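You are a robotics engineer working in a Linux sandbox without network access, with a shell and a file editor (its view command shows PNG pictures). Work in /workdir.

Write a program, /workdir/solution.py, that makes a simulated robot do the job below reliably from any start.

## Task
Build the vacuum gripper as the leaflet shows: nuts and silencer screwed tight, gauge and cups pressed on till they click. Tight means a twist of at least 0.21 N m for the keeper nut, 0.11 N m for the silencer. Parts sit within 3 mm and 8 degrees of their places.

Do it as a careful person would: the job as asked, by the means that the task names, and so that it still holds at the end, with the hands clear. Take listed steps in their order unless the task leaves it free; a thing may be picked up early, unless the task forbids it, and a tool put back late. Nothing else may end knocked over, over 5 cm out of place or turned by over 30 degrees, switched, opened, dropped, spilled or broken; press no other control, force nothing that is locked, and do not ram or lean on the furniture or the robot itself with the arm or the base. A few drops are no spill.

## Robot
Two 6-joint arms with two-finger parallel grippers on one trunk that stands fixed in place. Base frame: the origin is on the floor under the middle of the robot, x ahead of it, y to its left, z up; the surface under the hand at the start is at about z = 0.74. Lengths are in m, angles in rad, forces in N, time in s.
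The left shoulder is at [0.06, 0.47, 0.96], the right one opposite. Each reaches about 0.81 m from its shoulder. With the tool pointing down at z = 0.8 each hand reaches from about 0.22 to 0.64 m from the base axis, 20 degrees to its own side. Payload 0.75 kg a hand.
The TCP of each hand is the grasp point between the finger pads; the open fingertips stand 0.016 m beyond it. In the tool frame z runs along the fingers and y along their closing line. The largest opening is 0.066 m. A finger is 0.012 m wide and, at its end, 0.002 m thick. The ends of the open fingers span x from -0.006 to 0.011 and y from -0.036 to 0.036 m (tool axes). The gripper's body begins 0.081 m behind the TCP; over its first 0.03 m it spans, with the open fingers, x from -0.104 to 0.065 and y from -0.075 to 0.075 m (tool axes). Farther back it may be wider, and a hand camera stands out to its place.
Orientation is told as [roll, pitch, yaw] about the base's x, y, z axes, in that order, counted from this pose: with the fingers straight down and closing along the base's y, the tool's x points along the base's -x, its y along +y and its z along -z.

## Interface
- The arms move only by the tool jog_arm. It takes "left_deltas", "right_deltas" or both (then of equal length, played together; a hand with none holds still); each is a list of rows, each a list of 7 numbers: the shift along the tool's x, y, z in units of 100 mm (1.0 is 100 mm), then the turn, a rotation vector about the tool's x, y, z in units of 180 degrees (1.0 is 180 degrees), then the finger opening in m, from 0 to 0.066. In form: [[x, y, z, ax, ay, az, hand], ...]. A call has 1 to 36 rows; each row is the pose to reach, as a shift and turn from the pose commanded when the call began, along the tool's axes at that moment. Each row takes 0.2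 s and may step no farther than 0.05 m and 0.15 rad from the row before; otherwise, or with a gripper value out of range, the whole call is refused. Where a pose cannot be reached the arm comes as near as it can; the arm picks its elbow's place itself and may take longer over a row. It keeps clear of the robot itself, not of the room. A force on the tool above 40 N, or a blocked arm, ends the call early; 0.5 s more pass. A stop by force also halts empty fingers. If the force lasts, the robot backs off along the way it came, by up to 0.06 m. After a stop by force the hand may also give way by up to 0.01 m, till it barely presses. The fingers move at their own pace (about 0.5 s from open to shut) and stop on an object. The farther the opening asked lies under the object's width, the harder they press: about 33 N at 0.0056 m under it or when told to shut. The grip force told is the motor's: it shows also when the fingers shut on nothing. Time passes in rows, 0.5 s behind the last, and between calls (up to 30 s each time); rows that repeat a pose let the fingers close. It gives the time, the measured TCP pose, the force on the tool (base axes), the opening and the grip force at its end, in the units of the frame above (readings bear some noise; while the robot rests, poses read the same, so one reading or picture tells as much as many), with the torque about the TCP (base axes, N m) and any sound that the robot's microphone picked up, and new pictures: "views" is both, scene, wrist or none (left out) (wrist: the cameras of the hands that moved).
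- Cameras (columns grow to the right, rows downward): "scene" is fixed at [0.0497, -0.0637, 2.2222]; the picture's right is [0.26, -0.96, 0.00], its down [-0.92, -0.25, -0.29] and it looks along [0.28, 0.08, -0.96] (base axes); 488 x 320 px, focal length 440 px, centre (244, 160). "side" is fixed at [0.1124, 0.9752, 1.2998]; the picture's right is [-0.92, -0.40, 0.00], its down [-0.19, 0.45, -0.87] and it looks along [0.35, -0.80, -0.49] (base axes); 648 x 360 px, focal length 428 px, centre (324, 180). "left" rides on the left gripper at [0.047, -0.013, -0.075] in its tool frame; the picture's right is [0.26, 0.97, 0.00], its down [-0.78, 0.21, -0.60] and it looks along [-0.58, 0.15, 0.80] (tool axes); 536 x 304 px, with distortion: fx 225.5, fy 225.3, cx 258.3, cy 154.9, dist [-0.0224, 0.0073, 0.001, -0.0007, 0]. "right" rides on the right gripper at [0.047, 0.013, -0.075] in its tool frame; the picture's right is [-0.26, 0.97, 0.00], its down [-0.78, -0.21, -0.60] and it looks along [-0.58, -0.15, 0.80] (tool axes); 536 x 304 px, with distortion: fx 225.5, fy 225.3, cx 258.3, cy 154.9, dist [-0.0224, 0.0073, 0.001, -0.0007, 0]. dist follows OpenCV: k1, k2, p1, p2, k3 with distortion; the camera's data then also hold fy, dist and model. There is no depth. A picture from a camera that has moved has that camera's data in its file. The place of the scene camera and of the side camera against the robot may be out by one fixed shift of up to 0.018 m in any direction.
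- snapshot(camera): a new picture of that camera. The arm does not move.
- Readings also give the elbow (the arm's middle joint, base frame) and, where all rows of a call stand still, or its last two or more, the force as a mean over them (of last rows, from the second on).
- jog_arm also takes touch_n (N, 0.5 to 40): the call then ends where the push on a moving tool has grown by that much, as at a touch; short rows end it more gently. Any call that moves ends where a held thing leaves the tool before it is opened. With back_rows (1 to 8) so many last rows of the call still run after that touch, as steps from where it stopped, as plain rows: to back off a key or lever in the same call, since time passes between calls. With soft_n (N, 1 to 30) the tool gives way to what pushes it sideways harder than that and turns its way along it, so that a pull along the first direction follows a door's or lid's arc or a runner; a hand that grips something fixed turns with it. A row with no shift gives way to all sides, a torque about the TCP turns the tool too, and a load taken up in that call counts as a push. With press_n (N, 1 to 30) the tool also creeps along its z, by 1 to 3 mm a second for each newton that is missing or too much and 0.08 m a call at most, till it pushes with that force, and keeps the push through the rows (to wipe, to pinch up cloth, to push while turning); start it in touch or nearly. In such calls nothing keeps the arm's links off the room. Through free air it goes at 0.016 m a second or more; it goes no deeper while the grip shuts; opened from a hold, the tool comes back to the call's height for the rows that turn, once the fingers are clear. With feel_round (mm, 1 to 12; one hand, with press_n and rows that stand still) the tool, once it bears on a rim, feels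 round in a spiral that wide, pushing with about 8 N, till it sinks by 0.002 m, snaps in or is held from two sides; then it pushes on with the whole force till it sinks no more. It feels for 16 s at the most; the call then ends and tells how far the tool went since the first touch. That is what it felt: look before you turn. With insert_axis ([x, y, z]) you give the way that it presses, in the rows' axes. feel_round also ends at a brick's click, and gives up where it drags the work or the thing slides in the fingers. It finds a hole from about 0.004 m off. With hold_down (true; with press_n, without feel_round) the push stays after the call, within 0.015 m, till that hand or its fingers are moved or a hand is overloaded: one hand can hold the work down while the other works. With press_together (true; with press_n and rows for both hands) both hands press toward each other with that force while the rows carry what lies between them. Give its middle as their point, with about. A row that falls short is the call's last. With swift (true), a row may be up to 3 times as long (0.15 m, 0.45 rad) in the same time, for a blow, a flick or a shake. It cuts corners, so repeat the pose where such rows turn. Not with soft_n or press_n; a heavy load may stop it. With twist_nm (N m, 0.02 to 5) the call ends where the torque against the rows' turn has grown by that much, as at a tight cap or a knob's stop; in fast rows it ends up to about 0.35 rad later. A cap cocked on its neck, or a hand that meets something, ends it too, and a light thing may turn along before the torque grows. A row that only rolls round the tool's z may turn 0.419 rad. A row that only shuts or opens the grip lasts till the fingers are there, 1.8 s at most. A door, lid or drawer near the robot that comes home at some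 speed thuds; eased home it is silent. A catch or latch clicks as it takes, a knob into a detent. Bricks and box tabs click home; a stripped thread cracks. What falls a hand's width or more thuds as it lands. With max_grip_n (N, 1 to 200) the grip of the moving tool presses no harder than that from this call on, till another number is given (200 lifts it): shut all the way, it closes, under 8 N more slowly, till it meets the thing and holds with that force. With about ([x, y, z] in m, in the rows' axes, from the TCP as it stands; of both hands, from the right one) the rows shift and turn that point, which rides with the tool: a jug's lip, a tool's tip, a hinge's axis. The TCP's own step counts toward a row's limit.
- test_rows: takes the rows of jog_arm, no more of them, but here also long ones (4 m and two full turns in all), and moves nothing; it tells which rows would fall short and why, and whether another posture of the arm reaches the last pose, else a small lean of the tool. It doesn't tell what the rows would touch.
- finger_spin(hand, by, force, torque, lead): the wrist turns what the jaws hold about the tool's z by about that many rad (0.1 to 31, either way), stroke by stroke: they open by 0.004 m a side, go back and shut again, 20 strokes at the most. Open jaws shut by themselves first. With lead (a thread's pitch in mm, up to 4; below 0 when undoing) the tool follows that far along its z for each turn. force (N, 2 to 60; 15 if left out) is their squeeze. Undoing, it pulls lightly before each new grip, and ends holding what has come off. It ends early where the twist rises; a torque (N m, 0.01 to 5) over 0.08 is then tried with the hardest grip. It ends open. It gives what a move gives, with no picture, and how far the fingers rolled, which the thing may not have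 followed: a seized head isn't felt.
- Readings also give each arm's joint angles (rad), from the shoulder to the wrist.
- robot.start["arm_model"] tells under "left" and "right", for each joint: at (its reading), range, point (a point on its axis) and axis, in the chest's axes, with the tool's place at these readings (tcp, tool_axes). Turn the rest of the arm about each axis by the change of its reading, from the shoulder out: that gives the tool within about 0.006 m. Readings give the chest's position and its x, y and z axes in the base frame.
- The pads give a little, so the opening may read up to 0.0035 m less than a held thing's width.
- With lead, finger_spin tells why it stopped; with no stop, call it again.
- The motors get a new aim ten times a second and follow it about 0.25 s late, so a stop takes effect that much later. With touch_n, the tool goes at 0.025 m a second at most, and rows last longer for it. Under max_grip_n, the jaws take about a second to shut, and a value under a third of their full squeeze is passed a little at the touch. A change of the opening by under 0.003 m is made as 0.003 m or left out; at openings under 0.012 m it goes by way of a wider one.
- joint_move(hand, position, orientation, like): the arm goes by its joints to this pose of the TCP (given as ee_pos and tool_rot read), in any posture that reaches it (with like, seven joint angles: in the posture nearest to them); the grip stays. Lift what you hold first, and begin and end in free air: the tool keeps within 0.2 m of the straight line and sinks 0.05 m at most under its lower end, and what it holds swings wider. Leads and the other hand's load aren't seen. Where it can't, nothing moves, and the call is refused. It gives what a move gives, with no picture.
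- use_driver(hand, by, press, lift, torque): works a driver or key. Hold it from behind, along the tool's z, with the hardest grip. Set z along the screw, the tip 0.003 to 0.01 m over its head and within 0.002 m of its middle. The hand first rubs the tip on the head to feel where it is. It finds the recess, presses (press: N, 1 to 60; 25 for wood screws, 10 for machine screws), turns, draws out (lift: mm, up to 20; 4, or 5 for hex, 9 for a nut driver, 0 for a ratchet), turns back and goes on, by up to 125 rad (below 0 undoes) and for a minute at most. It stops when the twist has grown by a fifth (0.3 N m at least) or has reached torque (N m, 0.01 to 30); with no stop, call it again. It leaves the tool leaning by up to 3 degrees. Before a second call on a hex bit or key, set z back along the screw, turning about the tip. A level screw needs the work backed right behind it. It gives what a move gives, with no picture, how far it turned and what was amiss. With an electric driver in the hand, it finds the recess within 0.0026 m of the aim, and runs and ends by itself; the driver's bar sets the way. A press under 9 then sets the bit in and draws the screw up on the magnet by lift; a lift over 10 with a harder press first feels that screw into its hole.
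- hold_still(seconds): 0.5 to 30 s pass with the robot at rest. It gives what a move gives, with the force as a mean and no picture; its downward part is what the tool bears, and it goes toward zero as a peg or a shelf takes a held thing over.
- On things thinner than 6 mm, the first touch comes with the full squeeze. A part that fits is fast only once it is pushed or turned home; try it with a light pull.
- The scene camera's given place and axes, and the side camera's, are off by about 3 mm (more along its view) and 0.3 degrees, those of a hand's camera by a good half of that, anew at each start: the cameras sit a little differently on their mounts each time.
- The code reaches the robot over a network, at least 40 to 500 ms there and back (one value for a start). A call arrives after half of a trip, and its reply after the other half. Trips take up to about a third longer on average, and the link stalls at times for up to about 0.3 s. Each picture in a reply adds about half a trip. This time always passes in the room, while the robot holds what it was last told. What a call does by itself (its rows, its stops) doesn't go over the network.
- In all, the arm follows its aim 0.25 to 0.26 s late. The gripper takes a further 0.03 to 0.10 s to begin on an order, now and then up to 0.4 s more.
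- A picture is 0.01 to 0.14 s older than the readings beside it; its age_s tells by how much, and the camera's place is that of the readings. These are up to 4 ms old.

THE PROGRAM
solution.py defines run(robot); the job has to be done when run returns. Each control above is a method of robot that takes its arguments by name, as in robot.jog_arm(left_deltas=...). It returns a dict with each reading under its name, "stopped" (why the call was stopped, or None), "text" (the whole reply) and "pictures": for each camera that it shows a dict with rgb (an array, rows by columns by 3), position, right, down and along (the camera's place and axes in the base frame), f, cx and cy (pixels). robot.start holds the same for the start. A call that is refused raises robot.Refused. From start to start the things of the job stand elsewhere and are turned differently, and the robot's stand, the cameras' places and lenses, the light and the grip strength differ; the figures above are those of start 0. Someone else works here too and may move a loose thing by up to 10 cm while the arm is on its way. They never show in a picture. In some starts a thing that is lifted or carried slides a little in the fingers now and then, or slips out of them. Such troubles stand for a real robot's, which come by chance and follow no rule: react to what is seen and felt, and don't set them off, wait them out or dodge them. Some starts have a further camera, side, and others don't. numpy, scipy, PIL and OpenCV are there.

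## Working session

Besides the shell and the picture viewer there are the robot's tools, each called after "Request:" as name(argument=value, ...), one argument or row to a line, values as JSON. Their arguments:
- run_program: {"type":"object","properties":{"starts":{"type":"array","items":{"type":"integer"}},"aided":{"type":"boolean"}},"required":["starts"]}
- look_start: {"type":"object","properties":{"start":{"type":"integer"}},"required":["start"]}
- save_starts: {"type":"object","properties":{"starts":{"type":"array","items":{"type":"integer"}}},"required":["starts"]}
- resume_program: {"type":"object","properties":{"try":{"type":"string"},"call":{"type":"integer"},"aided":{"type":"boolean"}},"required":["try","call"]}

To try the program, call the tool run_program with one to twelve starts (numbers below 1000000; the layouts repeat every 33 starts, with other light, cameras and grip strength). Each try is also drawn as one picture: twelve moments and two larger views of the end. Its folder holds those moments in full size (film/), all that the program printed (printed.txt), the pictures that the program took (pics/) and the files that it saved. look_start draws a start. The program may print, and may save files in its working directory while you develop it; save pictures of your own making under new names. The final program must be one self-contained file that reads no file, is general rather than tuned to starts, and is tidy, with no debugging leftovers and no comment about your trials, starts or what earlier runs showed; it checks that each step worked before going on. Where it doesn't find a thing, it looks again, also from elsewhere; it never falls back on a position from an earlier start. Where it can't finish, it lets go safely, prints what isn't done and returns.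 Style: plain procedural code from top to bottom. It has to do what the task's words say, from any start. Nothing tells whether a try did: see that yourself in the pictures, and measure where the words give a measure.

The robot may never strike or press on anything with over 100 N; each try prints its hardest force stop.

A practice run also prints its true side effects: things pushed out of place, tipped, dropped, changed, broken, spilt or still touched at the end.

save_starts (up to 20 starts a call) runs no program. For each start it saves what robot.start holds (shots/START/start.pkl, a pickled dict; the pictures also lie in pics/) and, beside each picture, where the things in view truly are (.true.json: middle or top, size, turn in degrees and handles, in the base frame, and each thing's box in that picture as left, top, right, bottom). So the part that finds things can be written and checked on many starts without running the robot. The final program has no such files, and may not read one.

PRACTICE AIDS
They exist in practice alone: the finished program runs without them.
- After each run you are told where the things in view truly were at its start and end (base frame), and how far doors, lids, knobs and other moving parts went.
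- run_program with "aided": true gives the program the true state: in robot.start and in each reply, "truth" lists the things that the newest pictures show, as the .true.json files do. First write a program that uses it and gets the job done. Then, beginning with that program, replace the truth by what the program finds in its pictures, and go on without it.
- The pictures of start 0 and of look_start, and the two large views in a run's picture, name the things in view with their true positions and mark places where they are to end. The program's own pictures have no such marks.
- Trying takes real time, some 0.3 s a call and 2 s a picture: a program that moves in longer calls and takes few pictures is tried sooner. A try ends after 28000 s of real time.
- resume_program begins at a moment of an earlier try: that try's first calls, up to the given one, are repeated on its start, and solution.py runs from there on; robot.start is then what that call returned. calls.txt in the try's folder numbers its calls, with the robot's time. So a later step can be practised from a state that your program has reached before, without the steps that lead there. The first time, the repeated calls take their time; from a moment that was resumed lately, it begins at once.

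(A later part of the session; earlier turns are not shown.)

```bash
cd /workdir; cat op.py; cat mont.py; ls runs/036_start520/pics | grep -v json | tr '\n' ' '
```

```text
"""pictures of a clean run"""
from worlds import *
import json
def pic(run,s,n):
    f=[f for f in glob.glob('/workdir/runs/%s_start%d/pics/%03d_*.png'%(run,s,n)) if 'side' not in f][0];j=json.load(open(f[:-3]+'json'));j['rgb']=cv2.imread(f)[...,::-1];return re.search(r'_([a-z]+).png',f)[1],j
def hand_view(run,s,n,opening=0.066):
    name,j=pic(run,s,n);arm=[a for a in world['arms'] if a['name']==name][0];arm['q']=solve(arm,camera_pose(j)@inverse(arm['given mount']));arm['opening']=opening
    class R:
        def snapshot(s,camera): return {'pictures':{camera:j}}
    world['robot']=R();world['heard']='';return look(arm)
def scene_world(run,s):
    """the world as after the first survey of a clean run"""
    get(s%33);N=sorted(int(re.search(r'/(\d+)_scene',f)[1]) for f in glob.glob('/workdir/runs/%s_start%d/pics/*_scene.png'%(run,s)))
    world.pop('plate');world.pop('table colours',None);v=make_view('scene',pic(run,s,N[1])[1]);find_table(v);P=find_plate(v)
    world['shift']=UP*(PLATE_TOP-P[2,3]);v['T']=shifted(v['T'],world['shift']);P[2,3]=PLATE_TOP;world['plate']=P
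    for p in world['parts']: p.update(T=None,seen=False,hint=None)
    survey_scene(v);return v,N
def scene_view(run,s,n):
    v=make_view('scene',pic(run,s,n)[1]);v['T']=shifted(v['T'],world['shift']);return v
import cv2,numpy as np,sys
def mont(files,dst,cols,s=1,labels=None):
    ims=[]
    for i,f in enumerate(files):
        im=cv2.imread(f) if isinstance(f,str) else f
        if im is None: continue
        im=cv2.resize(im,None,fx=s,fy=s,interpolation=cv2.INTER_CUBIC) if s!=1 else im.copy()
        lab=labels[i] if labels else (f[-28:] if isinstance(f,str) else str(i))
        cv2.putText(im,lab,(3,14),cv2.FONT_HERSHEY_SIMPLEX,0.45,(0,255,255),1)
        ims.append(im)
    h=max(i.shape[0] for i in ims);w=max(i.shape[1] for i in ims)
    rows=(len(ims)+cols-1)//cols
    M=np.zeros((rows*h,cols*w,3),np.uint8)
    for i,im in enumerate(ims):
        M[i//cols*h:i//cols*h+im.shape[0],i%cols*w:i%cols*w+im.shape[1]]=im
    cv2.imwrite(dst,M)
if __name__=='__main__':
    mont(sys.argv[4:],sys.argv[1],int(sys.argv[2]),float(sys.argv[3]))
000_left.png 000_right.png 000_scene.png 000_side.png 004_scene.png 007_left.png 009_left.png 012_left.png 014_left.png 019_right.png 021_right.png 024_right.png 026_right.png 030_scene.png 033_right.png 035_right.png 037_right.png 041_right.png 043_right.png 046_right.png 048_right.png 066_right.png 098_right.png 1004_right.png 1006_scene.png 1008_right.png 100_right.png 1010_right.png 1012_right.png 1014_right.png 1016_right.png 1018_right.png 102_right.png 1042_right.png 1044_right.png 1046_right.png 1048_right.png 105_right.png 1074_right.png 1076_right.png 1078_right.png 1080_right.png 1082_right.png 1084_right.png 1087_right.png 1092_right.png 1094_scene.png 1096_right.png 1098_right.png 1100_right.png 1102_right.png 1126_right.png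 135_right.png 137_right.png 139_right.png 142_right.png 144_right.png 174_right.png 176_right.png 178_right.png 180_right.png 182_right.png 184_right.png 187_right.png 190_right.png 192_right.png 194_right.png 196_right.png 198_right.png 201_right.png 203_right.png 208_right.png 211_scene.png 213_right.png 215_right.png 217_right.png 220_right.png 223_right.png 228_right.png 231_scene.png 233_right.png 235_right.png 237_right.png 240_right.png 243_right.png 245_right.png 247_right.png 249_right.png 251_right.png 253_right.png 255_right.png 258_right.png 263_right.png 265_scene.png 267_right.png 269_right.png 271_right.png 273_right.png 277_right.png 282_right.png 284_scene.png 286_right.png 288_right.png 290_right.png 292_right.png 295_right.png 298_right.png 300_right.png 302_right.png 304_right.png 324_right.png 354_right.png 356_right.png 358_right.png 360_right.png 363_right.png 365_right.png 390_right.png 392_right.png 394_right.png 396_right.png 423_right.png 425_right.png 427_right.png 429_right.png 436_right.png 438_scene.png 440_right.png 442_right.png 444_right.png 446_right.png 449_right.png 454_right.png 457_scene.png 459_right.png 461_right.png 463_right.png 465_right.png 467_right.png 487_right.png 490_scene.png 492_left.png 494_left.png 496_left.png 498_left.png 501_left.png 503_left.png 505_left.png 507_left.png 509_left.png 523_left.png 525_left.png 527_left.png 540_left.png 542_left.png 544_left.png 546_left.png 548_left.png 573_left.png 577_right.png 579_right.png 581_right.png 584_right.png 586_right.png 588_right.png 590_right.png 592_right.png 610_right.png 612_right.png 615_right.png 617_right.png 619_right.png 650_right.png 653_right.png 655_right.png 657_right.png 683_right.png 685_right.png 687_right.png 690_right.png 692_right.png 694_right.png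 696_right.png 698_right.png 702_right.png 707_right.png 709_scene.png 711_right.png 713_right.png 715_right.png 717_right.png 719_right.png 721_right.png 735_right.png 737_right.png 739_right.png 741_right.png 743_right.png 746_right.png 752_right.png 754_scene.png 756_right.png 758_right.png 760_right.png 762_right.png 764_right.png 767_right.png 772_right.png 774_scene.png 776_right.png 778_right.png 780_right.png 782_right.png 785_right.png 789_right.png 791_scene.png 793_right.png 795_right.png 797_right.png 799_right.png 828_right.png 830_right.png 833_right.png 835_right.png 860_right.png 862_right.png 864_right.png 866_right.png 868_right.png 870_right.png 872_right.png 874_right.png 878_right.png 883_right.png 886_scene.png 888_right.png 890_right.png 892_right.png 894_right.png 896_right.png 898_right.png 923_right.png 925_right.png 927_right.png 929_right.png 954_right.png 956_right.png 958_right.png 960_right.png 962_right.png 964_right.png 966_right.png 968_right.png 972_right.png 977_right.png 979_scene.png 981_right.png 983_right.png 985_right.png 987_right.png 989_right.png 991_right.png 993_right.png 995_right.png 999_right.png 
```

```bash
cd /workdir; cat src/a_base.py src/b_shapes.py src/d_motion.py src/e_calibrate.py
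```

```text
"""Builds the vacuum gripper on its manifold plate: cartridge, filters, stems, keeper bars, nuts, gauge, silencer, cups.

The scene camera finds the plate and the parts by their colours. The hands' cameras fit each thing's outline, and every sighting
of the plate refines how far the arms' readings are off. Each part is taken, lined up over its seat by sight, pushed or screwed
home and looked at again. After a trouble the hands are freed, the table is surveyed anew and the step is planned afresh.

Poses are 4 x 4 matrices in the base frame unless said otherwise; lengths are in m, the shapes' figures in mm.
"""
import itertools
import math

import cv2
import numpy as np
from scipy.spatial.transform import Rotation

UP = np.array([0.0, 0.0, 1.0])
DOWN = np.diag([-1.0, 1.0, -1.0])
JOINTS = [0, 1, 3, 4, 5, 6]
TABLE = 0.74
OPEN = 0.066
STIFFNESS = np.array([100, 265, 235, 72, 72, 30])

world = {}


class Trouble(Exception):
    """A step went otherwise than planned."""


# ---------------------------------------------------------------- geometry

def unit(v):
    return v / (np.linalg.norm(v, axis=-1, keepdims=True) + 1e-12)


def turn(vector):
    return cv2.Rodrigues(np.asarray(vector, float))[0]


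def turn_vector(R):
    return Rotation.from_matrix(R).as_rotvec()


def about_y(a):
    c, s = math.cos(a), math.sin(a)
    return np.array([[c, 0, s], [0, 1, 0], [-s, 0, c]])


def about_z(a):
    c, s = math.cos(a), math.sin(a)
    return np.array([[c, -s, 0], [s, c, 0], [0, 0, 1]])


def pose(p, R=np.eye(3)):
    T = np.eye(4)
    T[:3, :3], T[:3, 3] = R, p
    return T


def inverse(T):
    return pose(-T[:3, :3].T @ T[:3, 3], T[:3, :3].T)


def apply(T, points):
    return np.asarray(points) @ T[:3, :3].T + T[:3, 3]


def shifted(T, d):
    return pose(T[:3, 3] + d, T[:3, :3])


def nudged(T, d, centre):
    """T shifted by d[:3] and turned by d[3:] about centre."""
    R = turn(d[3:])
    return pose(R @ (T[:3, 3] - centre) + centre + d[:3], R @ T[:3, :3])


def apart(A, B):
    return np.linalg.norm(A[:3, 3] - B[:3, 3]), np.linalg.norm(turn_vector(A[:3, :3].T @ B[:3, :3]))


def yaw_of(T):
    return math.atan2(T[1, 0], T[0, 0])


def upright(T):
    return T[2, 2] > 0.95


def hand_axes(heading, lean):
    """Fingers closing level and leaning by lean from straight down toward heading."""
    return about_z(heading) @ about_y(-lean) @ DOWN


# -------------------------------------------------------------- kinematics

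def make_arm(name, start):
    model = start["arm_model"][name]
    points = np.array(model["point"]) + np.round(start["chest position"], 3)
    at = np.array(model["at"])[JOINTS]
    sign = float(np.sign(model["axis"][0][2]))
    upper = (about_z(sign * at[0]) @ about_y(at[1])).T @ (points[3] - points[1])
    arm = {
        "name": name, "sign": sign, "side": float(np.sign(points[1][1])), "shoulder": points[1], "upper": upper * [1, 0, 1],
        "fore": np.linalg.norm(points[5] - points[3]),
        "tool": np.linalg.norm(np.array(model["tcp"]) - model["point"][5]),
        "q": at, "way": np.zeros(6), "grip": OPEN, "opening": OPEN, "held": None, "hold": 0.0,
        "offsets": np.zeros(6), "slot": slice(4, 16) if name == "left" else slice(16, 28),
    }
    arm["command"] = at - lag(at, arm["way"])
    picture = start["pictures"][name]
    arm["mount"] = arm["given mount"] = inverse(read_pose(arm, start)) @ camera_pose(picture)
    return arm


def read_pose(arm, reply):
    R = Rotation.from_euler("xyz", reply[arm["name"] + "_tool_rot"]).as_matrix() @ DOWN
    return pose(reply[arm["name"] + "_ee_pos"], R)


def camera_pose(picture):
    axes = np.array([picture["right"], picture["down"], picture["along"]], float).T
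    return pose(picture["position"], Rotation.from_matrix(axes).as_matrix())


def chain(arm, q):
    """The tool's pose and each joint's axis and a point on it."""
    s = arm["sign"]
    R0 = about_z(s * q[0])
    elbow = arm["shoulder"] + R0 @ about_y(q[1]) @ arm["upper"]
    R2 = R0 @ about_y(q[1] + q[2])
    wrist = elbow + arm["fore"] * R2[:, 2]
    R4 = R2 @ about_z(s * q[3]) @ about_y(q[4])
    R = R4 @ about_z(s * q[5])
    axes = np.array([s * UP, R0[:, 1], R0[:, 1], s * R2[:, 2], R4[:, 1], s * R[:, 2]])
    points = np.array([arm["shoulder"], arm["shoulder"], elbow, wrist, wrist, wrist])
    return pose(wrist + arm["tool"] * R[:, 2], R), axes, points


def forward(arm, q):
    return chain(arm, q)[0]


def jacobian(arm, q, point=None):
    T, axes, points = chain(arm, q)
    return np.vstack([np.cross(axes, (T[:3, 3] if point is None else point) - points).T, axes.T])


def solve(arm, T):
    """The joint angles (elbow up, wrist bent down) that give the tool's pose T, or None."""
    s = arm["sign"]
    x, y, z = T[:3, 3] - arm["tool"] * T[:3, 2] - arm["shoulder"]
    a, b = math.hypot(arm["upper"][0], arm["upper"][2]), arm["fore"]
    crank = math.atan2(arm["upper"][0], arm["upper"][2])
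    c = (x * x + y * y + z * z - a * a - b * b) / (2 * a * b)
    if abs(c) > 1:
        return None
    bend = math.acos(c)
    waist = math.atan2(y, x)
    shoulder = math.atan2(math.hypot(x, y), z) - math.atan2(b * math.sin(bend), a + b * c) - crank
    W = (about_z(waist) @ about_y(shoulder + bend + crank)).T @ T[:3, :3]
    return np.array([s * waist, shoulder, bend + crank, s * math.atan2(W[1, 2], W[0, 2]),
                     math.acos(min(1.0, max(-1.0, W[2, 2]))), s * math.atan2(W[2, 1], -W[2, 0])])


def hand_pose(arm):
    """Where the tool truly is: the joints' readings with their offsets."""
    return forward(arm, arm["q"] + arm["offsets"])


def friction(q):
    return np.array([0.0026, 0.005 + 0.58 * sag(q)[1], 0.0075, 0.0025, 0.0045, 0.0035])


def sag(q):
    tip = math.sin(q[1] + q[2]) * math.cos(q[4]) + math.cos(q[1] + q[2]) * math.sin(q[4]) * math.cos(q[3])
    return np.array([0, 0.02 * math.sin(q[1]) + 0.008 * math.cos(q[1]) + 0.01 * math.sin(q[1] + q[2]) + 0.002 * tip,
                     0.008 * math.sin(q[1] + q[2]), -0.007 * math.sin(q[1] + q[2]) * math.sin(q[4]) * math.sin(q[3]),
                     0.007 * (math.cos(q[1] + q[2]) * math.sin(q[4]) + math.sin(q[1] + q[2]) * math.cos(q[4]) * math.cos(q[3])), 0])


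def lag(q, way):
    """How far each joint rests from its command after last moving the way given."""
    return sag(q) - 0.9 * way * friction(q)
# ------------------------------------------------- shapes of the parts, in mm

def turned_shape(profile, marks=(), contrast=0):
    """A round body from its (height, radius) profile. Its outline shows as edges, and so do the circles marks,
    given as (height, radius, contrast); contrast is 1 where it is brighter outside, -1 where darker, 0 for either."""
    corners = np.array(profile, float).reshape(-1, 2) / 1000
    marks = {(z / 1000, r / 1000): sign for z, r, sign in marks}
    shape = {"square": False, "slices": np.zeros((0, 3)), "lines": [], "rings": [], "walls": []}
    if len(corners):
        z, r = corners.T
        heights = np.unique(np.concatenate([z, np.arange(z[0], z[-1], 0.001)]))
        radii = np.maximum(np.interp(heights - 1e-7, z, r), np.interp(heights + 1e-7, z, r))
        shape["slices"] = np.column_stack([heights, radii, radii])
        sides = np.diff(np.vstack([(z[0], 0), corners, (z[-1], 0)]), axis=0)
        normals = unit(sides * [1, -1])
        for corner, below, above in zip(map(tuple, corners), normals, normals[1:]):
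            if corner in marks or below[0] * above[1] > below[1] * above[0]:
                shape["rings"].append((*corner, marks.get(corner, contrast), below, above, corner in marks))
                marks.pop(corner, None)
        shape["walls"] = [(*a, *b, contrast) for a, b in zip(corners, corners[1:]) if b[0] - a[0] > 0.0035]
    shape["rings"] += [(*corner, sign, (0, 1), (0, 1), True) for corner, sign in marks.items()]
    return shape


def box_shape(half_x, half_y, low, high, contrast=None):
    """A box whose top outline shows as edges, unless contrast is None."""
    x, y, z = half_x / 1000, half_y / 1000, high / 1000
    heights = np.linspace(low, high, 6) / 1000
    lines = [((s * x, -y, z), (s * x, y, z), (s, 0, 0), contrast) for s in (-1, 1)]
    lines += [((-x, s * y, z), (x, s * y, z), (0, s, 0), contrast) for s in (-1, 1)]
    return {"square": True, "slices": np.array([(h, x, y) for h in heights]), "rings": [], "walls": [],
            "lines": [] if contrast is None else lines}


def at_mm(x, y, z=0.0):
    return pose(np.array([x, y, z]) / 1000)


BLADE = np.array([(8, 0, 18), (-3, 0, 18), (8, 3, 18), (-3, 3, 18), (23, 2, -40), (24, 20, -40),
                  (-18, 0, -40), (-25, 0, -75), (24, 2, -66), (24, 30, -60), (-25, 30, -75)]) / 1000
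KNUCKLE = np.array([(x, y, z) for y in (4, 42) for x, z in ((25, -47), (31, -52), (34, -60), (31, -70), (0, -75), (10, -50))]) / 1000

PLATE_TOP = 0.787
PORT = turned_shape([], [(0, 7.9, 1)])
STUD = turned_shape([(0, 4), (20, 4), (21, 3)], [(0, 4, -1), (21, 3, 0)], -1)
RING = turned_shape([(0, 12.5), (5.5, 12.5)], [(5.5, 12.5, -1), (5.5, 9.6, 1)])
NIPPLE = turned_shape([(9.5, 4.9), (12.5, 4.9)], [(12.5, 4.9, -1)], -1)
PORTS = [(x, y) for x in (40, -40) for y in (70, -70)]
STUDS = [(40, 0), (-40, 0)]
PLATE = ([(box_shape(61.8, 144.9, -30, 0, 0), np.eye(4)), (RING, at_mm(0, -118)), (NIPPLE, at_mm(0, 118))]
         + [(STUD, at_mm(x, y)) for x, y in STUDS] + [(PORT, at_mm(x, y)) for x, y in PORTS])
HOLE = np.array([0.0, 0.07, 0.0])
BAR = ([(box_shape(18, 90, 0, 10, 0), np.eye(4)), (turned_shape([], [(10, 4.65, 0)]), np.eye(4))]
       + [(turned_shape([], [(10, 12.3, 0)]), at_mm(0, y)) for y in (70, -70)])

# Each material's colours against the table's, as logarithms (red over green, blue over green, brightness), and their spreads.
MATERIALS = {
    "table": [(0, 0, -0.15, 0.03, 0.03, 0.35)],
    "grey": [(0.15, -0.11, -0.15, 0.05, 0.05, 0.35)],
    "white": [(0.23, -0.22, 0.45, 0.05, 0.05, 0.22)],
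    "black": [(0.2, -0.15, -1.05, 0.08, 0.08, 0.22), (0.02, 0, -1.3, 0.08, 0.06, 0.2), (0.11, -0.075, -0.7, 0.05, 0.04, 0.17)],
    "blue": [(-0.38, 0.3, -0.8, 0.12, 0.09, 0.3)],
    "bronze": [(0.5, -0.62, -0.28, 0.08, 0.14, 0.2), (0.36, -0.45, -0.65, 0.09, 0.14, 0.25)],
    "orange": [(0.82, -0.82, -0.15, 0.1, 0.14, 0.3), (0.64, -0.5, 0.08, 0.08, 0.08, 0.15)],
    "green": [(-0.45, -0.58, -0.2, 0.17, 0.17, 0.4)],
    "red": [(0.75, -0.14, -0.75, 0.22, 0.1, 0.4)],
}
SHADE = {name: number for number, name in enumerate([*MATERIALS, "any"])}


def box_corners(half_x, half_y, low, high):
    return np.array([(x, y, z) for x in (-half_x, half_x) for y in (-half_y, half_y) for z in (low, high)]) / 1000


def flat_kind(name, model, corners, points, material):
    """A thing known by the colour of its level top at these points."""
    paint = np.array([(*np.array(point) / 1000, 0, 0, 1, SHADE[material]) for point in points])
    return {"name": name, "model": model, "corners": corners, "paint": paint, "materials": [material], "round": False, "even": False,
            "rests": [pose(np.zeros(3), about_z(a)) for a in np.radians(np.arange(0, 180, 7.5))]}


def round_kind(name, profile, marks, bands):
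    """A turned part. bands give its colours as (height, radius, height, radius, material); it rests on any wide face of its hull."""
    ring = [about_z(a) for a in np.radians(np.arange(0, 360, 30))]
    paint = []
    for z0, r0, z1, r1, material in bands:
        n = max(1, round(math.hypot(z1 - z0, r1 - r0) / 6))
        for z, r in np.linspace((z0, r0), (z1, r1), 2 * n + 1)[1::2]:
            paint += [(*R @ (r, 0, z) / 1000, *R @ (z1 - z0, 0, r0 - r1) * r / n, SHADE[material]) for R in ring]
    corners = np.array([R @ (r, 0, z) / 1000 for z, r in profile for R in ring])
    height = profile[-1][0]
    even = profile == [(round(height - z, 1), r) for z, r in profile[::-1]]
    hull = cv2.convexHull(np.float32([(side * r, z) for z, r in profile for side in (1, -1)]))[:, 0]
    rests = [np.eye(4)]
    for dr, dz in np.roll(hull, -1, 0) - hull:
        if math.hypot(dr, dz) > 12 and (dz > 0 or (dz == 0 and dr < 0 and not even)):
            tilt = about_y(math.atan2(dz, dr))
            rest = pose(-tilt[:, 2] * [height / 2000, 0, 0] - UP * (corners @ tilt[2]).min(), tilt)
            rests += [pose(np.zeros(3), about_z(a)) @ rest for a in np.radians(np.arange(0, (180 if even else 360) if dz else 1, 20))]
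    return {"name": name, "model": [(turned_shape(profile, marks), np.eye(4))], "corners": corners, "paint": np.array(paint),
            "materials": sorted({band[4] for band in bands}), "round": True, "even": even, "rests": rests}


def part_kind(kind, count, steps, hold, width, seat, entry, joint):
    """steps: (half length, radius, top) of the upright blocks that enclose it; hold: the height at which it is gripped;
    seat: the height of its foot over the plate when it is home; entry: how far above that it first meets its mate."""
    return dict(kind, count=count, steps=np.array(steps) / 1000, height=steps[-1][2] / 1000, hold=hold / 1000, width=width / 1000,
                seat=seat, entry=entry / 1000, joint=joint)


MANIFOLD = flat_kind("manifold", PLATE, np.vstack([box_corners(79, 165, 0, 10), box_corners(62, 145, 47, 47)]),
                     [(x, y, 20) for x in (-70, -25, 25, 70) for y in (-155, -100, -35, 35, 100, 155)], "any")
RAIL = flat_kind("rail", [], box_corners(20, 100, 0, 22), [(x, y, 22) for x in (-13, 13) for y in range(-95, 96, 19)], "grey")
KINDS = {kind["name"]: kind for kind in (
    part_kind(flat_kind("bar", BAR, box_corners(18, 90, 0, 10),
                        [(x, y, 10) for x in (-14, 14) for y in (-86, -50, -30, -10, 10, 30, 50, 86)], "orange"),
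              2, [(75, 21, 10)], 10, 36, 4, 36, "loose"),
    part_kind(round_kind("cup", [(0, 10.4), (10, 10.4), (18.4, 23), (22.6, 23), (26, 17), (35, 24), (36, 24)], [(36, 24, 0)],
                         [(18.4, 23, 22.6, 23, "red"), (26, 17, 35, 24, "red"), (36, 24, 36, 6, "red")]),
              4, [(0, 24, 36)], 28, 47, 40, 10, "snap"),
    part_kind(round_kind("cartridge", [(0, 7.9), (1.2, 9), (30.8, 9), (32, 7.9)], [(32, 7.9, 0)],
                         [(0, 0, 0, 8, "green"), (1, 9, 31, 9, "green"), (32, 8, 32, 0, "green")]),
              1, [(0, 9, 32)], 31, 18, -14, 19.5, "tight"),
    part_kind(round_kind("nut", [(0, 8.5), (7.4, 8.5), (7.4, 14.5), (21, 14.5)], [(21, 14.5, 0), (21, 4.2, 1)],
                         [(7.4, 9, 7.4, 14.5, "black"), (7.4, 14.5, 21, 14.5, "black"), (21, 14.5, 21, 0, "black")]),
              2, [(0, 15, 21)], 17, 29, 13.5, 7.5, "thread"),
    part_kind(round_kind("gauge", [(0, 11), (12.7, 11), (12.7, 19), (25.6, 19), (27.5, 17.2)], [(27.5, 17.2, -1)],
                         [(12.7, 12, 12.7, 19, "blue"), (12.7, 19, 25.6, 19, "blue"), (27.5, 16, 27.5, 3, "white")]),
              1, [(0, 19, 27.5)], 21, 38, 3, 10, "snap"),
    part_kind(round_kind("silencer", [(0, 16.8), (19.5, 16.8), (19.5, 16.5), (35.4, 16.5), (37.5, 14.4)], [],
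                         [(0, 12, 0, 16.8, "grey"), (0, 16.8, 35.4, 16.5, "grey"), (37.5, 15, 37.5, 0, "white")]),
              1, [(0, 17, 37.5)], 28, 33, 0.5, 21, "thread"),
    part_kind(round_kind("filter", [(0, 6), (1, 7), (29, 7), (30, 6)], [(30, 6, 0)],
                         [(0, 0, 0, 6, "bronze"), (1, 7, 29, 7, "bronze"), (30, 6, 30, 0, "bronze")]),
              4, [(0, 7, 30)], 29, 14, -14, 14, "tight"),
    part_kind(round_kind("stem", [(0, 15), (3, 15), (3, 11), (38.5, 11), (40, 9.5), (40, 5), (49, 5), (50, 3.8)],
                         [(3, 15, 0), (38.5, 11, 0), (50, 3.8, 0)],
                         [(0, 8, 0, 15, "grey"), (3, 15, 3, 11, "grey"), (3, 11, 38.5, 11, "grey"), (40, 11, 40, 0, "grey")]),
              4, [(0, 15, 3), (0, 11, 40), (0, 6, 50)], 30, 22, 0, 17, "loose"))}
STEPS = [("cartridge", [(0, -118)]), ("filter", PORTS), ("stem", PORTS), ("bar", STUDS), ("nut", STUDS),
         ("gauge", [(0, 118)]), ("silencer", [(0, -118)]), ("cup", PORTS)]
# ------------------------------------------------------------------- moving

def note_reply(reply):
    for arm in world["arms"]:
        arm["q"] = np.array(reply[arm["name"] + "_joint angles"])[JOINTS]
        arm["opening"] = reply[arm["name"] + "_opening"]
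    world["reply"] = reply  # dev
    world["heard"] += str(reply.get("heard", ""))
    return reply


def take_picture(camera):
    reply = world["robot"].snapshot(camera=camera)
    world["heard"] += str(reply.get("heard", ""))
    return make_view(camera, reply["pictures"][camera])


def send(arm, commands, **options):
    """Commands the joints through these angles, one row each or more where a step is too long."""
    poses, last = [], arm["command"]
    for command in commands:
        shift, angle = apart(forward(arm, last), forward(arm, command))
        n = int(max(shift / 0.046, angle / 0.148)) + 1
        poses += [last + (command - last) * (k + 1) / n for k in range(n)]
        last = command
    for first in range(0, len(poses), 36):
        origin = inverse(forward(arm, arm["command"]))
        steps = [origin @ forward(arm, q) for q in poses[first:first + 36]]
        rows = [[*map(float, 10 * D[:3, 3]), *map(float, turn_vector(D[:3, :3]) / math.pi), arm["grip"]] for D in steps]
        reply = note_reply(world["robot"].jog_arm(**{arm["name"] + "_deltas": rows}, **options))
        arm["command"] = poses[first:first + 36][-1]
        if reply["stopped"]:
            say("STOP", reply["stopped"])  # dev
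            arm["way"] = np.zeros(6)
            anchor(arm)
        if arm["held"] and (arm["opening"] < arm["hold"] - 0.004 or "left the tool" in (reply["stopped"] or "")):
            raise Trouble("the %s slipped" % arm["held"]["kind"]["name"])
        if reply["stopped"]:
            break
    return reply


def anchor(arm):
    """Sets the command held for the arm by its readings; the hand must be free."""
    arm["command"] = arm["q"] - lag(arm["q"], arm["way"])


def send_freely(arm, commands):
    """Sends commands on which the hand is to meet nothing, and goes on where it was stopped by an open finger coming off a part."""
    way, reply = arm["way"], send(arm, commands)
    if "left the tool" in (reply["stopped"] or ""):
        arm["way"] = way
        reply = send(arm, commands[np.linalg.norm(np.array(commands) - arm["command"], axis=1).argmin():])
    anchor(arm)
    if reply["stopped"]:
        raise Trouble("the %s arm met something" % arm["name"])
    return reply


def follow(arm, path, free=True, wait=0, push=0.0, **options):
    """After wait rows, takes the true joint angles along the path, leading each joint by its friction and bearing down by push (N)."""
    commands, mark = [arm["command"]] * wait, arm["q"]
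    for q in np.array(path) - arm["offsets"]:
        moving = abs(q - mark) > 0.0012
        arm["way"] = np.where(moving, np.sign(q - mark), arm["way"])
        mark = np.where(moving, q, mark)
        commands.append(mark - lag(q, arm["way"]) - push * jacobian(arm, q)[2] / STIFFNESS)
    return send_freely(arm, commands) if free else send(arm, commands, **options)


def paced(arm, corners, speed):
    """Rows along a line of joint angles at speed (m/s), easing in and out."""
    fine = np.vstack([np.linspace(a, b, 12)[1:] for a, b in zip(corners, corners[1:])])
    fine = np.vstack([corners[0], fine])
    poses = [forward(arm, q) for q in fine]
    steps = [max(d / (0.2 * speed), a / min(0.12, 0.8 * speed)) for d, a in map(apart, poses, poses[1:])]
    along = np.concatenate([[0], np.cumsum(steps) + 1e-9 * np.arange(1, len(fine))])
    n = math.ceil(along[-1] + 1)
    pace = np.minimum(np.minimum(np.arange(n) + 1, n - np.arange(n) - 0.4) / 2, 1)
    marks = np.cumsum(pace) / pace.sum() * along[-1]
    return np.column_stack([np.interp(marks, along, column) for column in fine.T])


def move(arm, corners, speed=0.18):
    return follow(arm, paced(arm, [arm["q"] + arm["offsets"], *corners], speed))


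def slide(arm, shift, tip, speed=0.03, rest=0, free=True):
    """Shifts the point tip of the tool with no commanded turn, allowing for the play that friction gives each joint."""
    q, command, way = arm["q"] + arm["offsets"], arm["command"], arm["way"]
    origin, aim, play = apply(forward(arm, q), tip), forward(arm, command), 0.9 * friction(q)
    n = int(np.linalg.norm(shift) / (0.2 * speed)) + 1
    sent, commands = np.zeros(3), []
    for k in range(n):
        goal, best = origin + np.asarray(shift) * (k + 1) / n, None
        for _ in range(25):
            trial = solve(arm, shifted(aim, sent))
            if trial is None:
                break
            change = trial - command + sag(trial) - sag(command)
            taken = np.clip(way + change / play, -1, 1)
            moved = q + change - (taken - way) * play
            miss = goal - apply(forward(arm, moved), tip)
            if best is None or np.linalg.norm(miss) < best[0]:
                best = np.linalg.norm(miss), sent, trial, taken, moved
            if best[0] < 0.00005:
                break
            sent = sent + 0.7 * miss
        if best:
            _, sent, command, way, q = best
        commands.append(command)
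    arm["way"] = way
    return (send_freely if free else send)(arm, commands + commands[-1:] * rest)


def bear(arm, poses, force):
    """Commands the tool through these poses with a downward push of force (N) on top."""
    commands, last = [], arm["q"] + arm["offsets"]
    for T in poses:
        q = solve(arm, T)
        if q is not None:
            arm["way"], last = np.where(abs(q - last) > 1e-9, np.clip((q - last) / 0.001, -1, 1), arm["way"]), q
            commands.append(q - arm["offsets"] - lag(q, arm["way"]) - force * jacobian(arm, q, apply(T, GRIP))[2] / STIFFNESS)
    return send(arm, commands or [arm["command"]])


def set_grip(arm, opening, rows=1):
    arm["grip"] = float(np.clip(opening, 0, OPEN))
    return send(arm, [arm["command"]] * rows)
# ------------------------------- the hands' cameras, and the arms' true places

ARM_DOUBT = np.array([0.02, 0.01, 0.015, 0.055, 0.022, 0.02] + [0.0017] * 3 + [0.0035] * 3)
DOUBT = np.concatenate([[0.012, 0.012, 0.001, 0.005], ARM_DOUBT, ARM_DOUBT])


def spread_about(centre, pivot, shift, angle):
    """Six ways in which a body at centre may be off: by shifts, and by turns about pivot."""
    spread = np.diag([shift] * 3 + [angle] * 3).astype(float)
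    spread[:3, 3:] = np.cross(np.eye(3) * angle, centre - pivot).T
    return spread


def spread_in(R, shifts, turns):
    """Ways in which a body may be off along and about the axes R."""
    spread = np.zeros((6, 6))
    spread[:3, :3], spread[3:, 3:] = R * shifts, R * turns
    return spread[:, np.concatenate([shifts, turns]) > 0]


def square_root(covariance):
    values, vectors = np.linalg.eigh(covariance)
    return vectors * np.sqrt(np.maximum(values, 1e-14))


def look(arm):
    """A picture of the hand's camera with the fingers masked, and the camera's true pose."""
    view = take_picture(arm["name"])
    for side in (-1, 1):
        for points in (BLADE, KNUCKLE):
            mask_hull(view, apply(inverse(arm["mount"]), (points + [0, arm["opening"] / 2, 0]) * [1, side, 1]), 3)
    view.update(T=hand_pose(arm) @ arm["mount"], q=arm["q"].copy(), arm=arm)
    return view


def expectation(arm, q, body):
    """A body's pose in the hand's camera, and how it moves with the arm's twelve errors."""
    tool, axes, points = chain(arm, q + arm["offsets"])
    camera = tool @ arm["mount"]
    back, centre = camera[:3, :3].T, body[:3, 3]
    shifts = np.vstack([np.cross(axes, centre - points), tool[:3, :3].T, np.cross(tool[:3, :3].T, centre - camera[:3, 3])])
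    turns = np.vstack([axes, np.zeros((3, 3)), tool[:3, :3].T])
    J = np.zeros((6, len(DOUBT)))
    J[:, arm["slot"]] = -np.vstack([back @ shifts.T, back @ turns.T])
    return inverse(camera) @ body, J, back


def plate_expectation(arm, q):
    T, J, back = expectation(arm, q, world["plate"])
    J[:3, :3], J[3:, 3] = back, back[:, 2]
    return T, J, spread_about(T[:3, 3], np.zeros(3), 0.0004, 0.0016)


def calibrate():
    """Solves for the plate's place, the joints' offsets and the cameras' mounts from all sightings of the plate."""
    for _ in range(3):
        H, g = np.diag(DOUBT ** -2.0), -world["errors"] / DOUBT ** 2
        for arm, q, found in world["sightings"]:
            T, J, noise = plate_expectation(arm, q)
            miss = np.concatenate([found["T"][:3, 3] - T[:3, 3], turn_vector(found["T"][:3, :3] @ T[:3, :3].T)])
            W = found["information"] @ np.linalg.inv(np.eye(6) + noise @ noise.T @ found["information"])
            if found.setdefault("rounds", 0) > 1:
                W = W / (1 + miss @ W @ miss / 20)
            found["rounds"] += 1
            H, g = H + J.T @ W @ J, g + J.T @ W @ miss
        world["errors"] = errors = world["errors"] + np.linalg.solve(H, g)
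        world["plate"] = shifted(world["plate guess"] @ pose(np.zeros(3), about_z(errors[3])), errors[:3])
        for arm in world["arms"]:
            own = errors[arm["slot"]]
            arm["offsets"], arm["mount"] = own[:6], nudged(arm["given mount"], own[6:], arm["given mount"][:3, 3])
    world["doubt"] = np.linalg.inv(H)


def built_shapes():
    """The plate with what is built on it, in the plate's frame."""
    built = [part for part in world["parts"] if part["built"]]
    return PLATE + [(shape, part["seat"] @ place) for part in built for shape, place in part["kind"]["model"]]


def fit_plate(view, others=(), tries=2):
    """Fits the plate with what is built on it to a hand's picture; None where it is not seen."""
    T, J, noise = plate_expectation(view["arm"], view["q"])
    spread = square_root(2 * J @ world["doubt"] @ J.T + 2 * noise @ noise.T)
    found = fit(view, built_shapes(), T, spread, others, tries)
    seen = found and found["match"] > 0.5 and found["count"] > 20 and found["surprise"] < 25
    if not seen and view["arm"].get("learnt"):
        say("  plate", fs(found))  # dev
        more = spread_in(view["T"][:3, :3].T, [0.004, 0.004, 0.002], [0.01, 0.01, 0.025])
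        found = fit(view, built_shapes(), T, square_root(spread @ spread.T + more @ more.T), others, 4)
        seen = found and found["match"] > 0.55 and found["count"] > 40
    return found if seen else None


def sight_plate(view, others=(), tries=2):
    """Fits the plate to a hand's picture, learns from it, and sets the camera's pose by it."""
    found = fit_plate(view, others, tries)
    if found:
        world["sightings"].append((view["arm"], view["q"], found))
        calibrate()
        view["T"] = world["plate"] @ inverse(found["T"])
    return found
```

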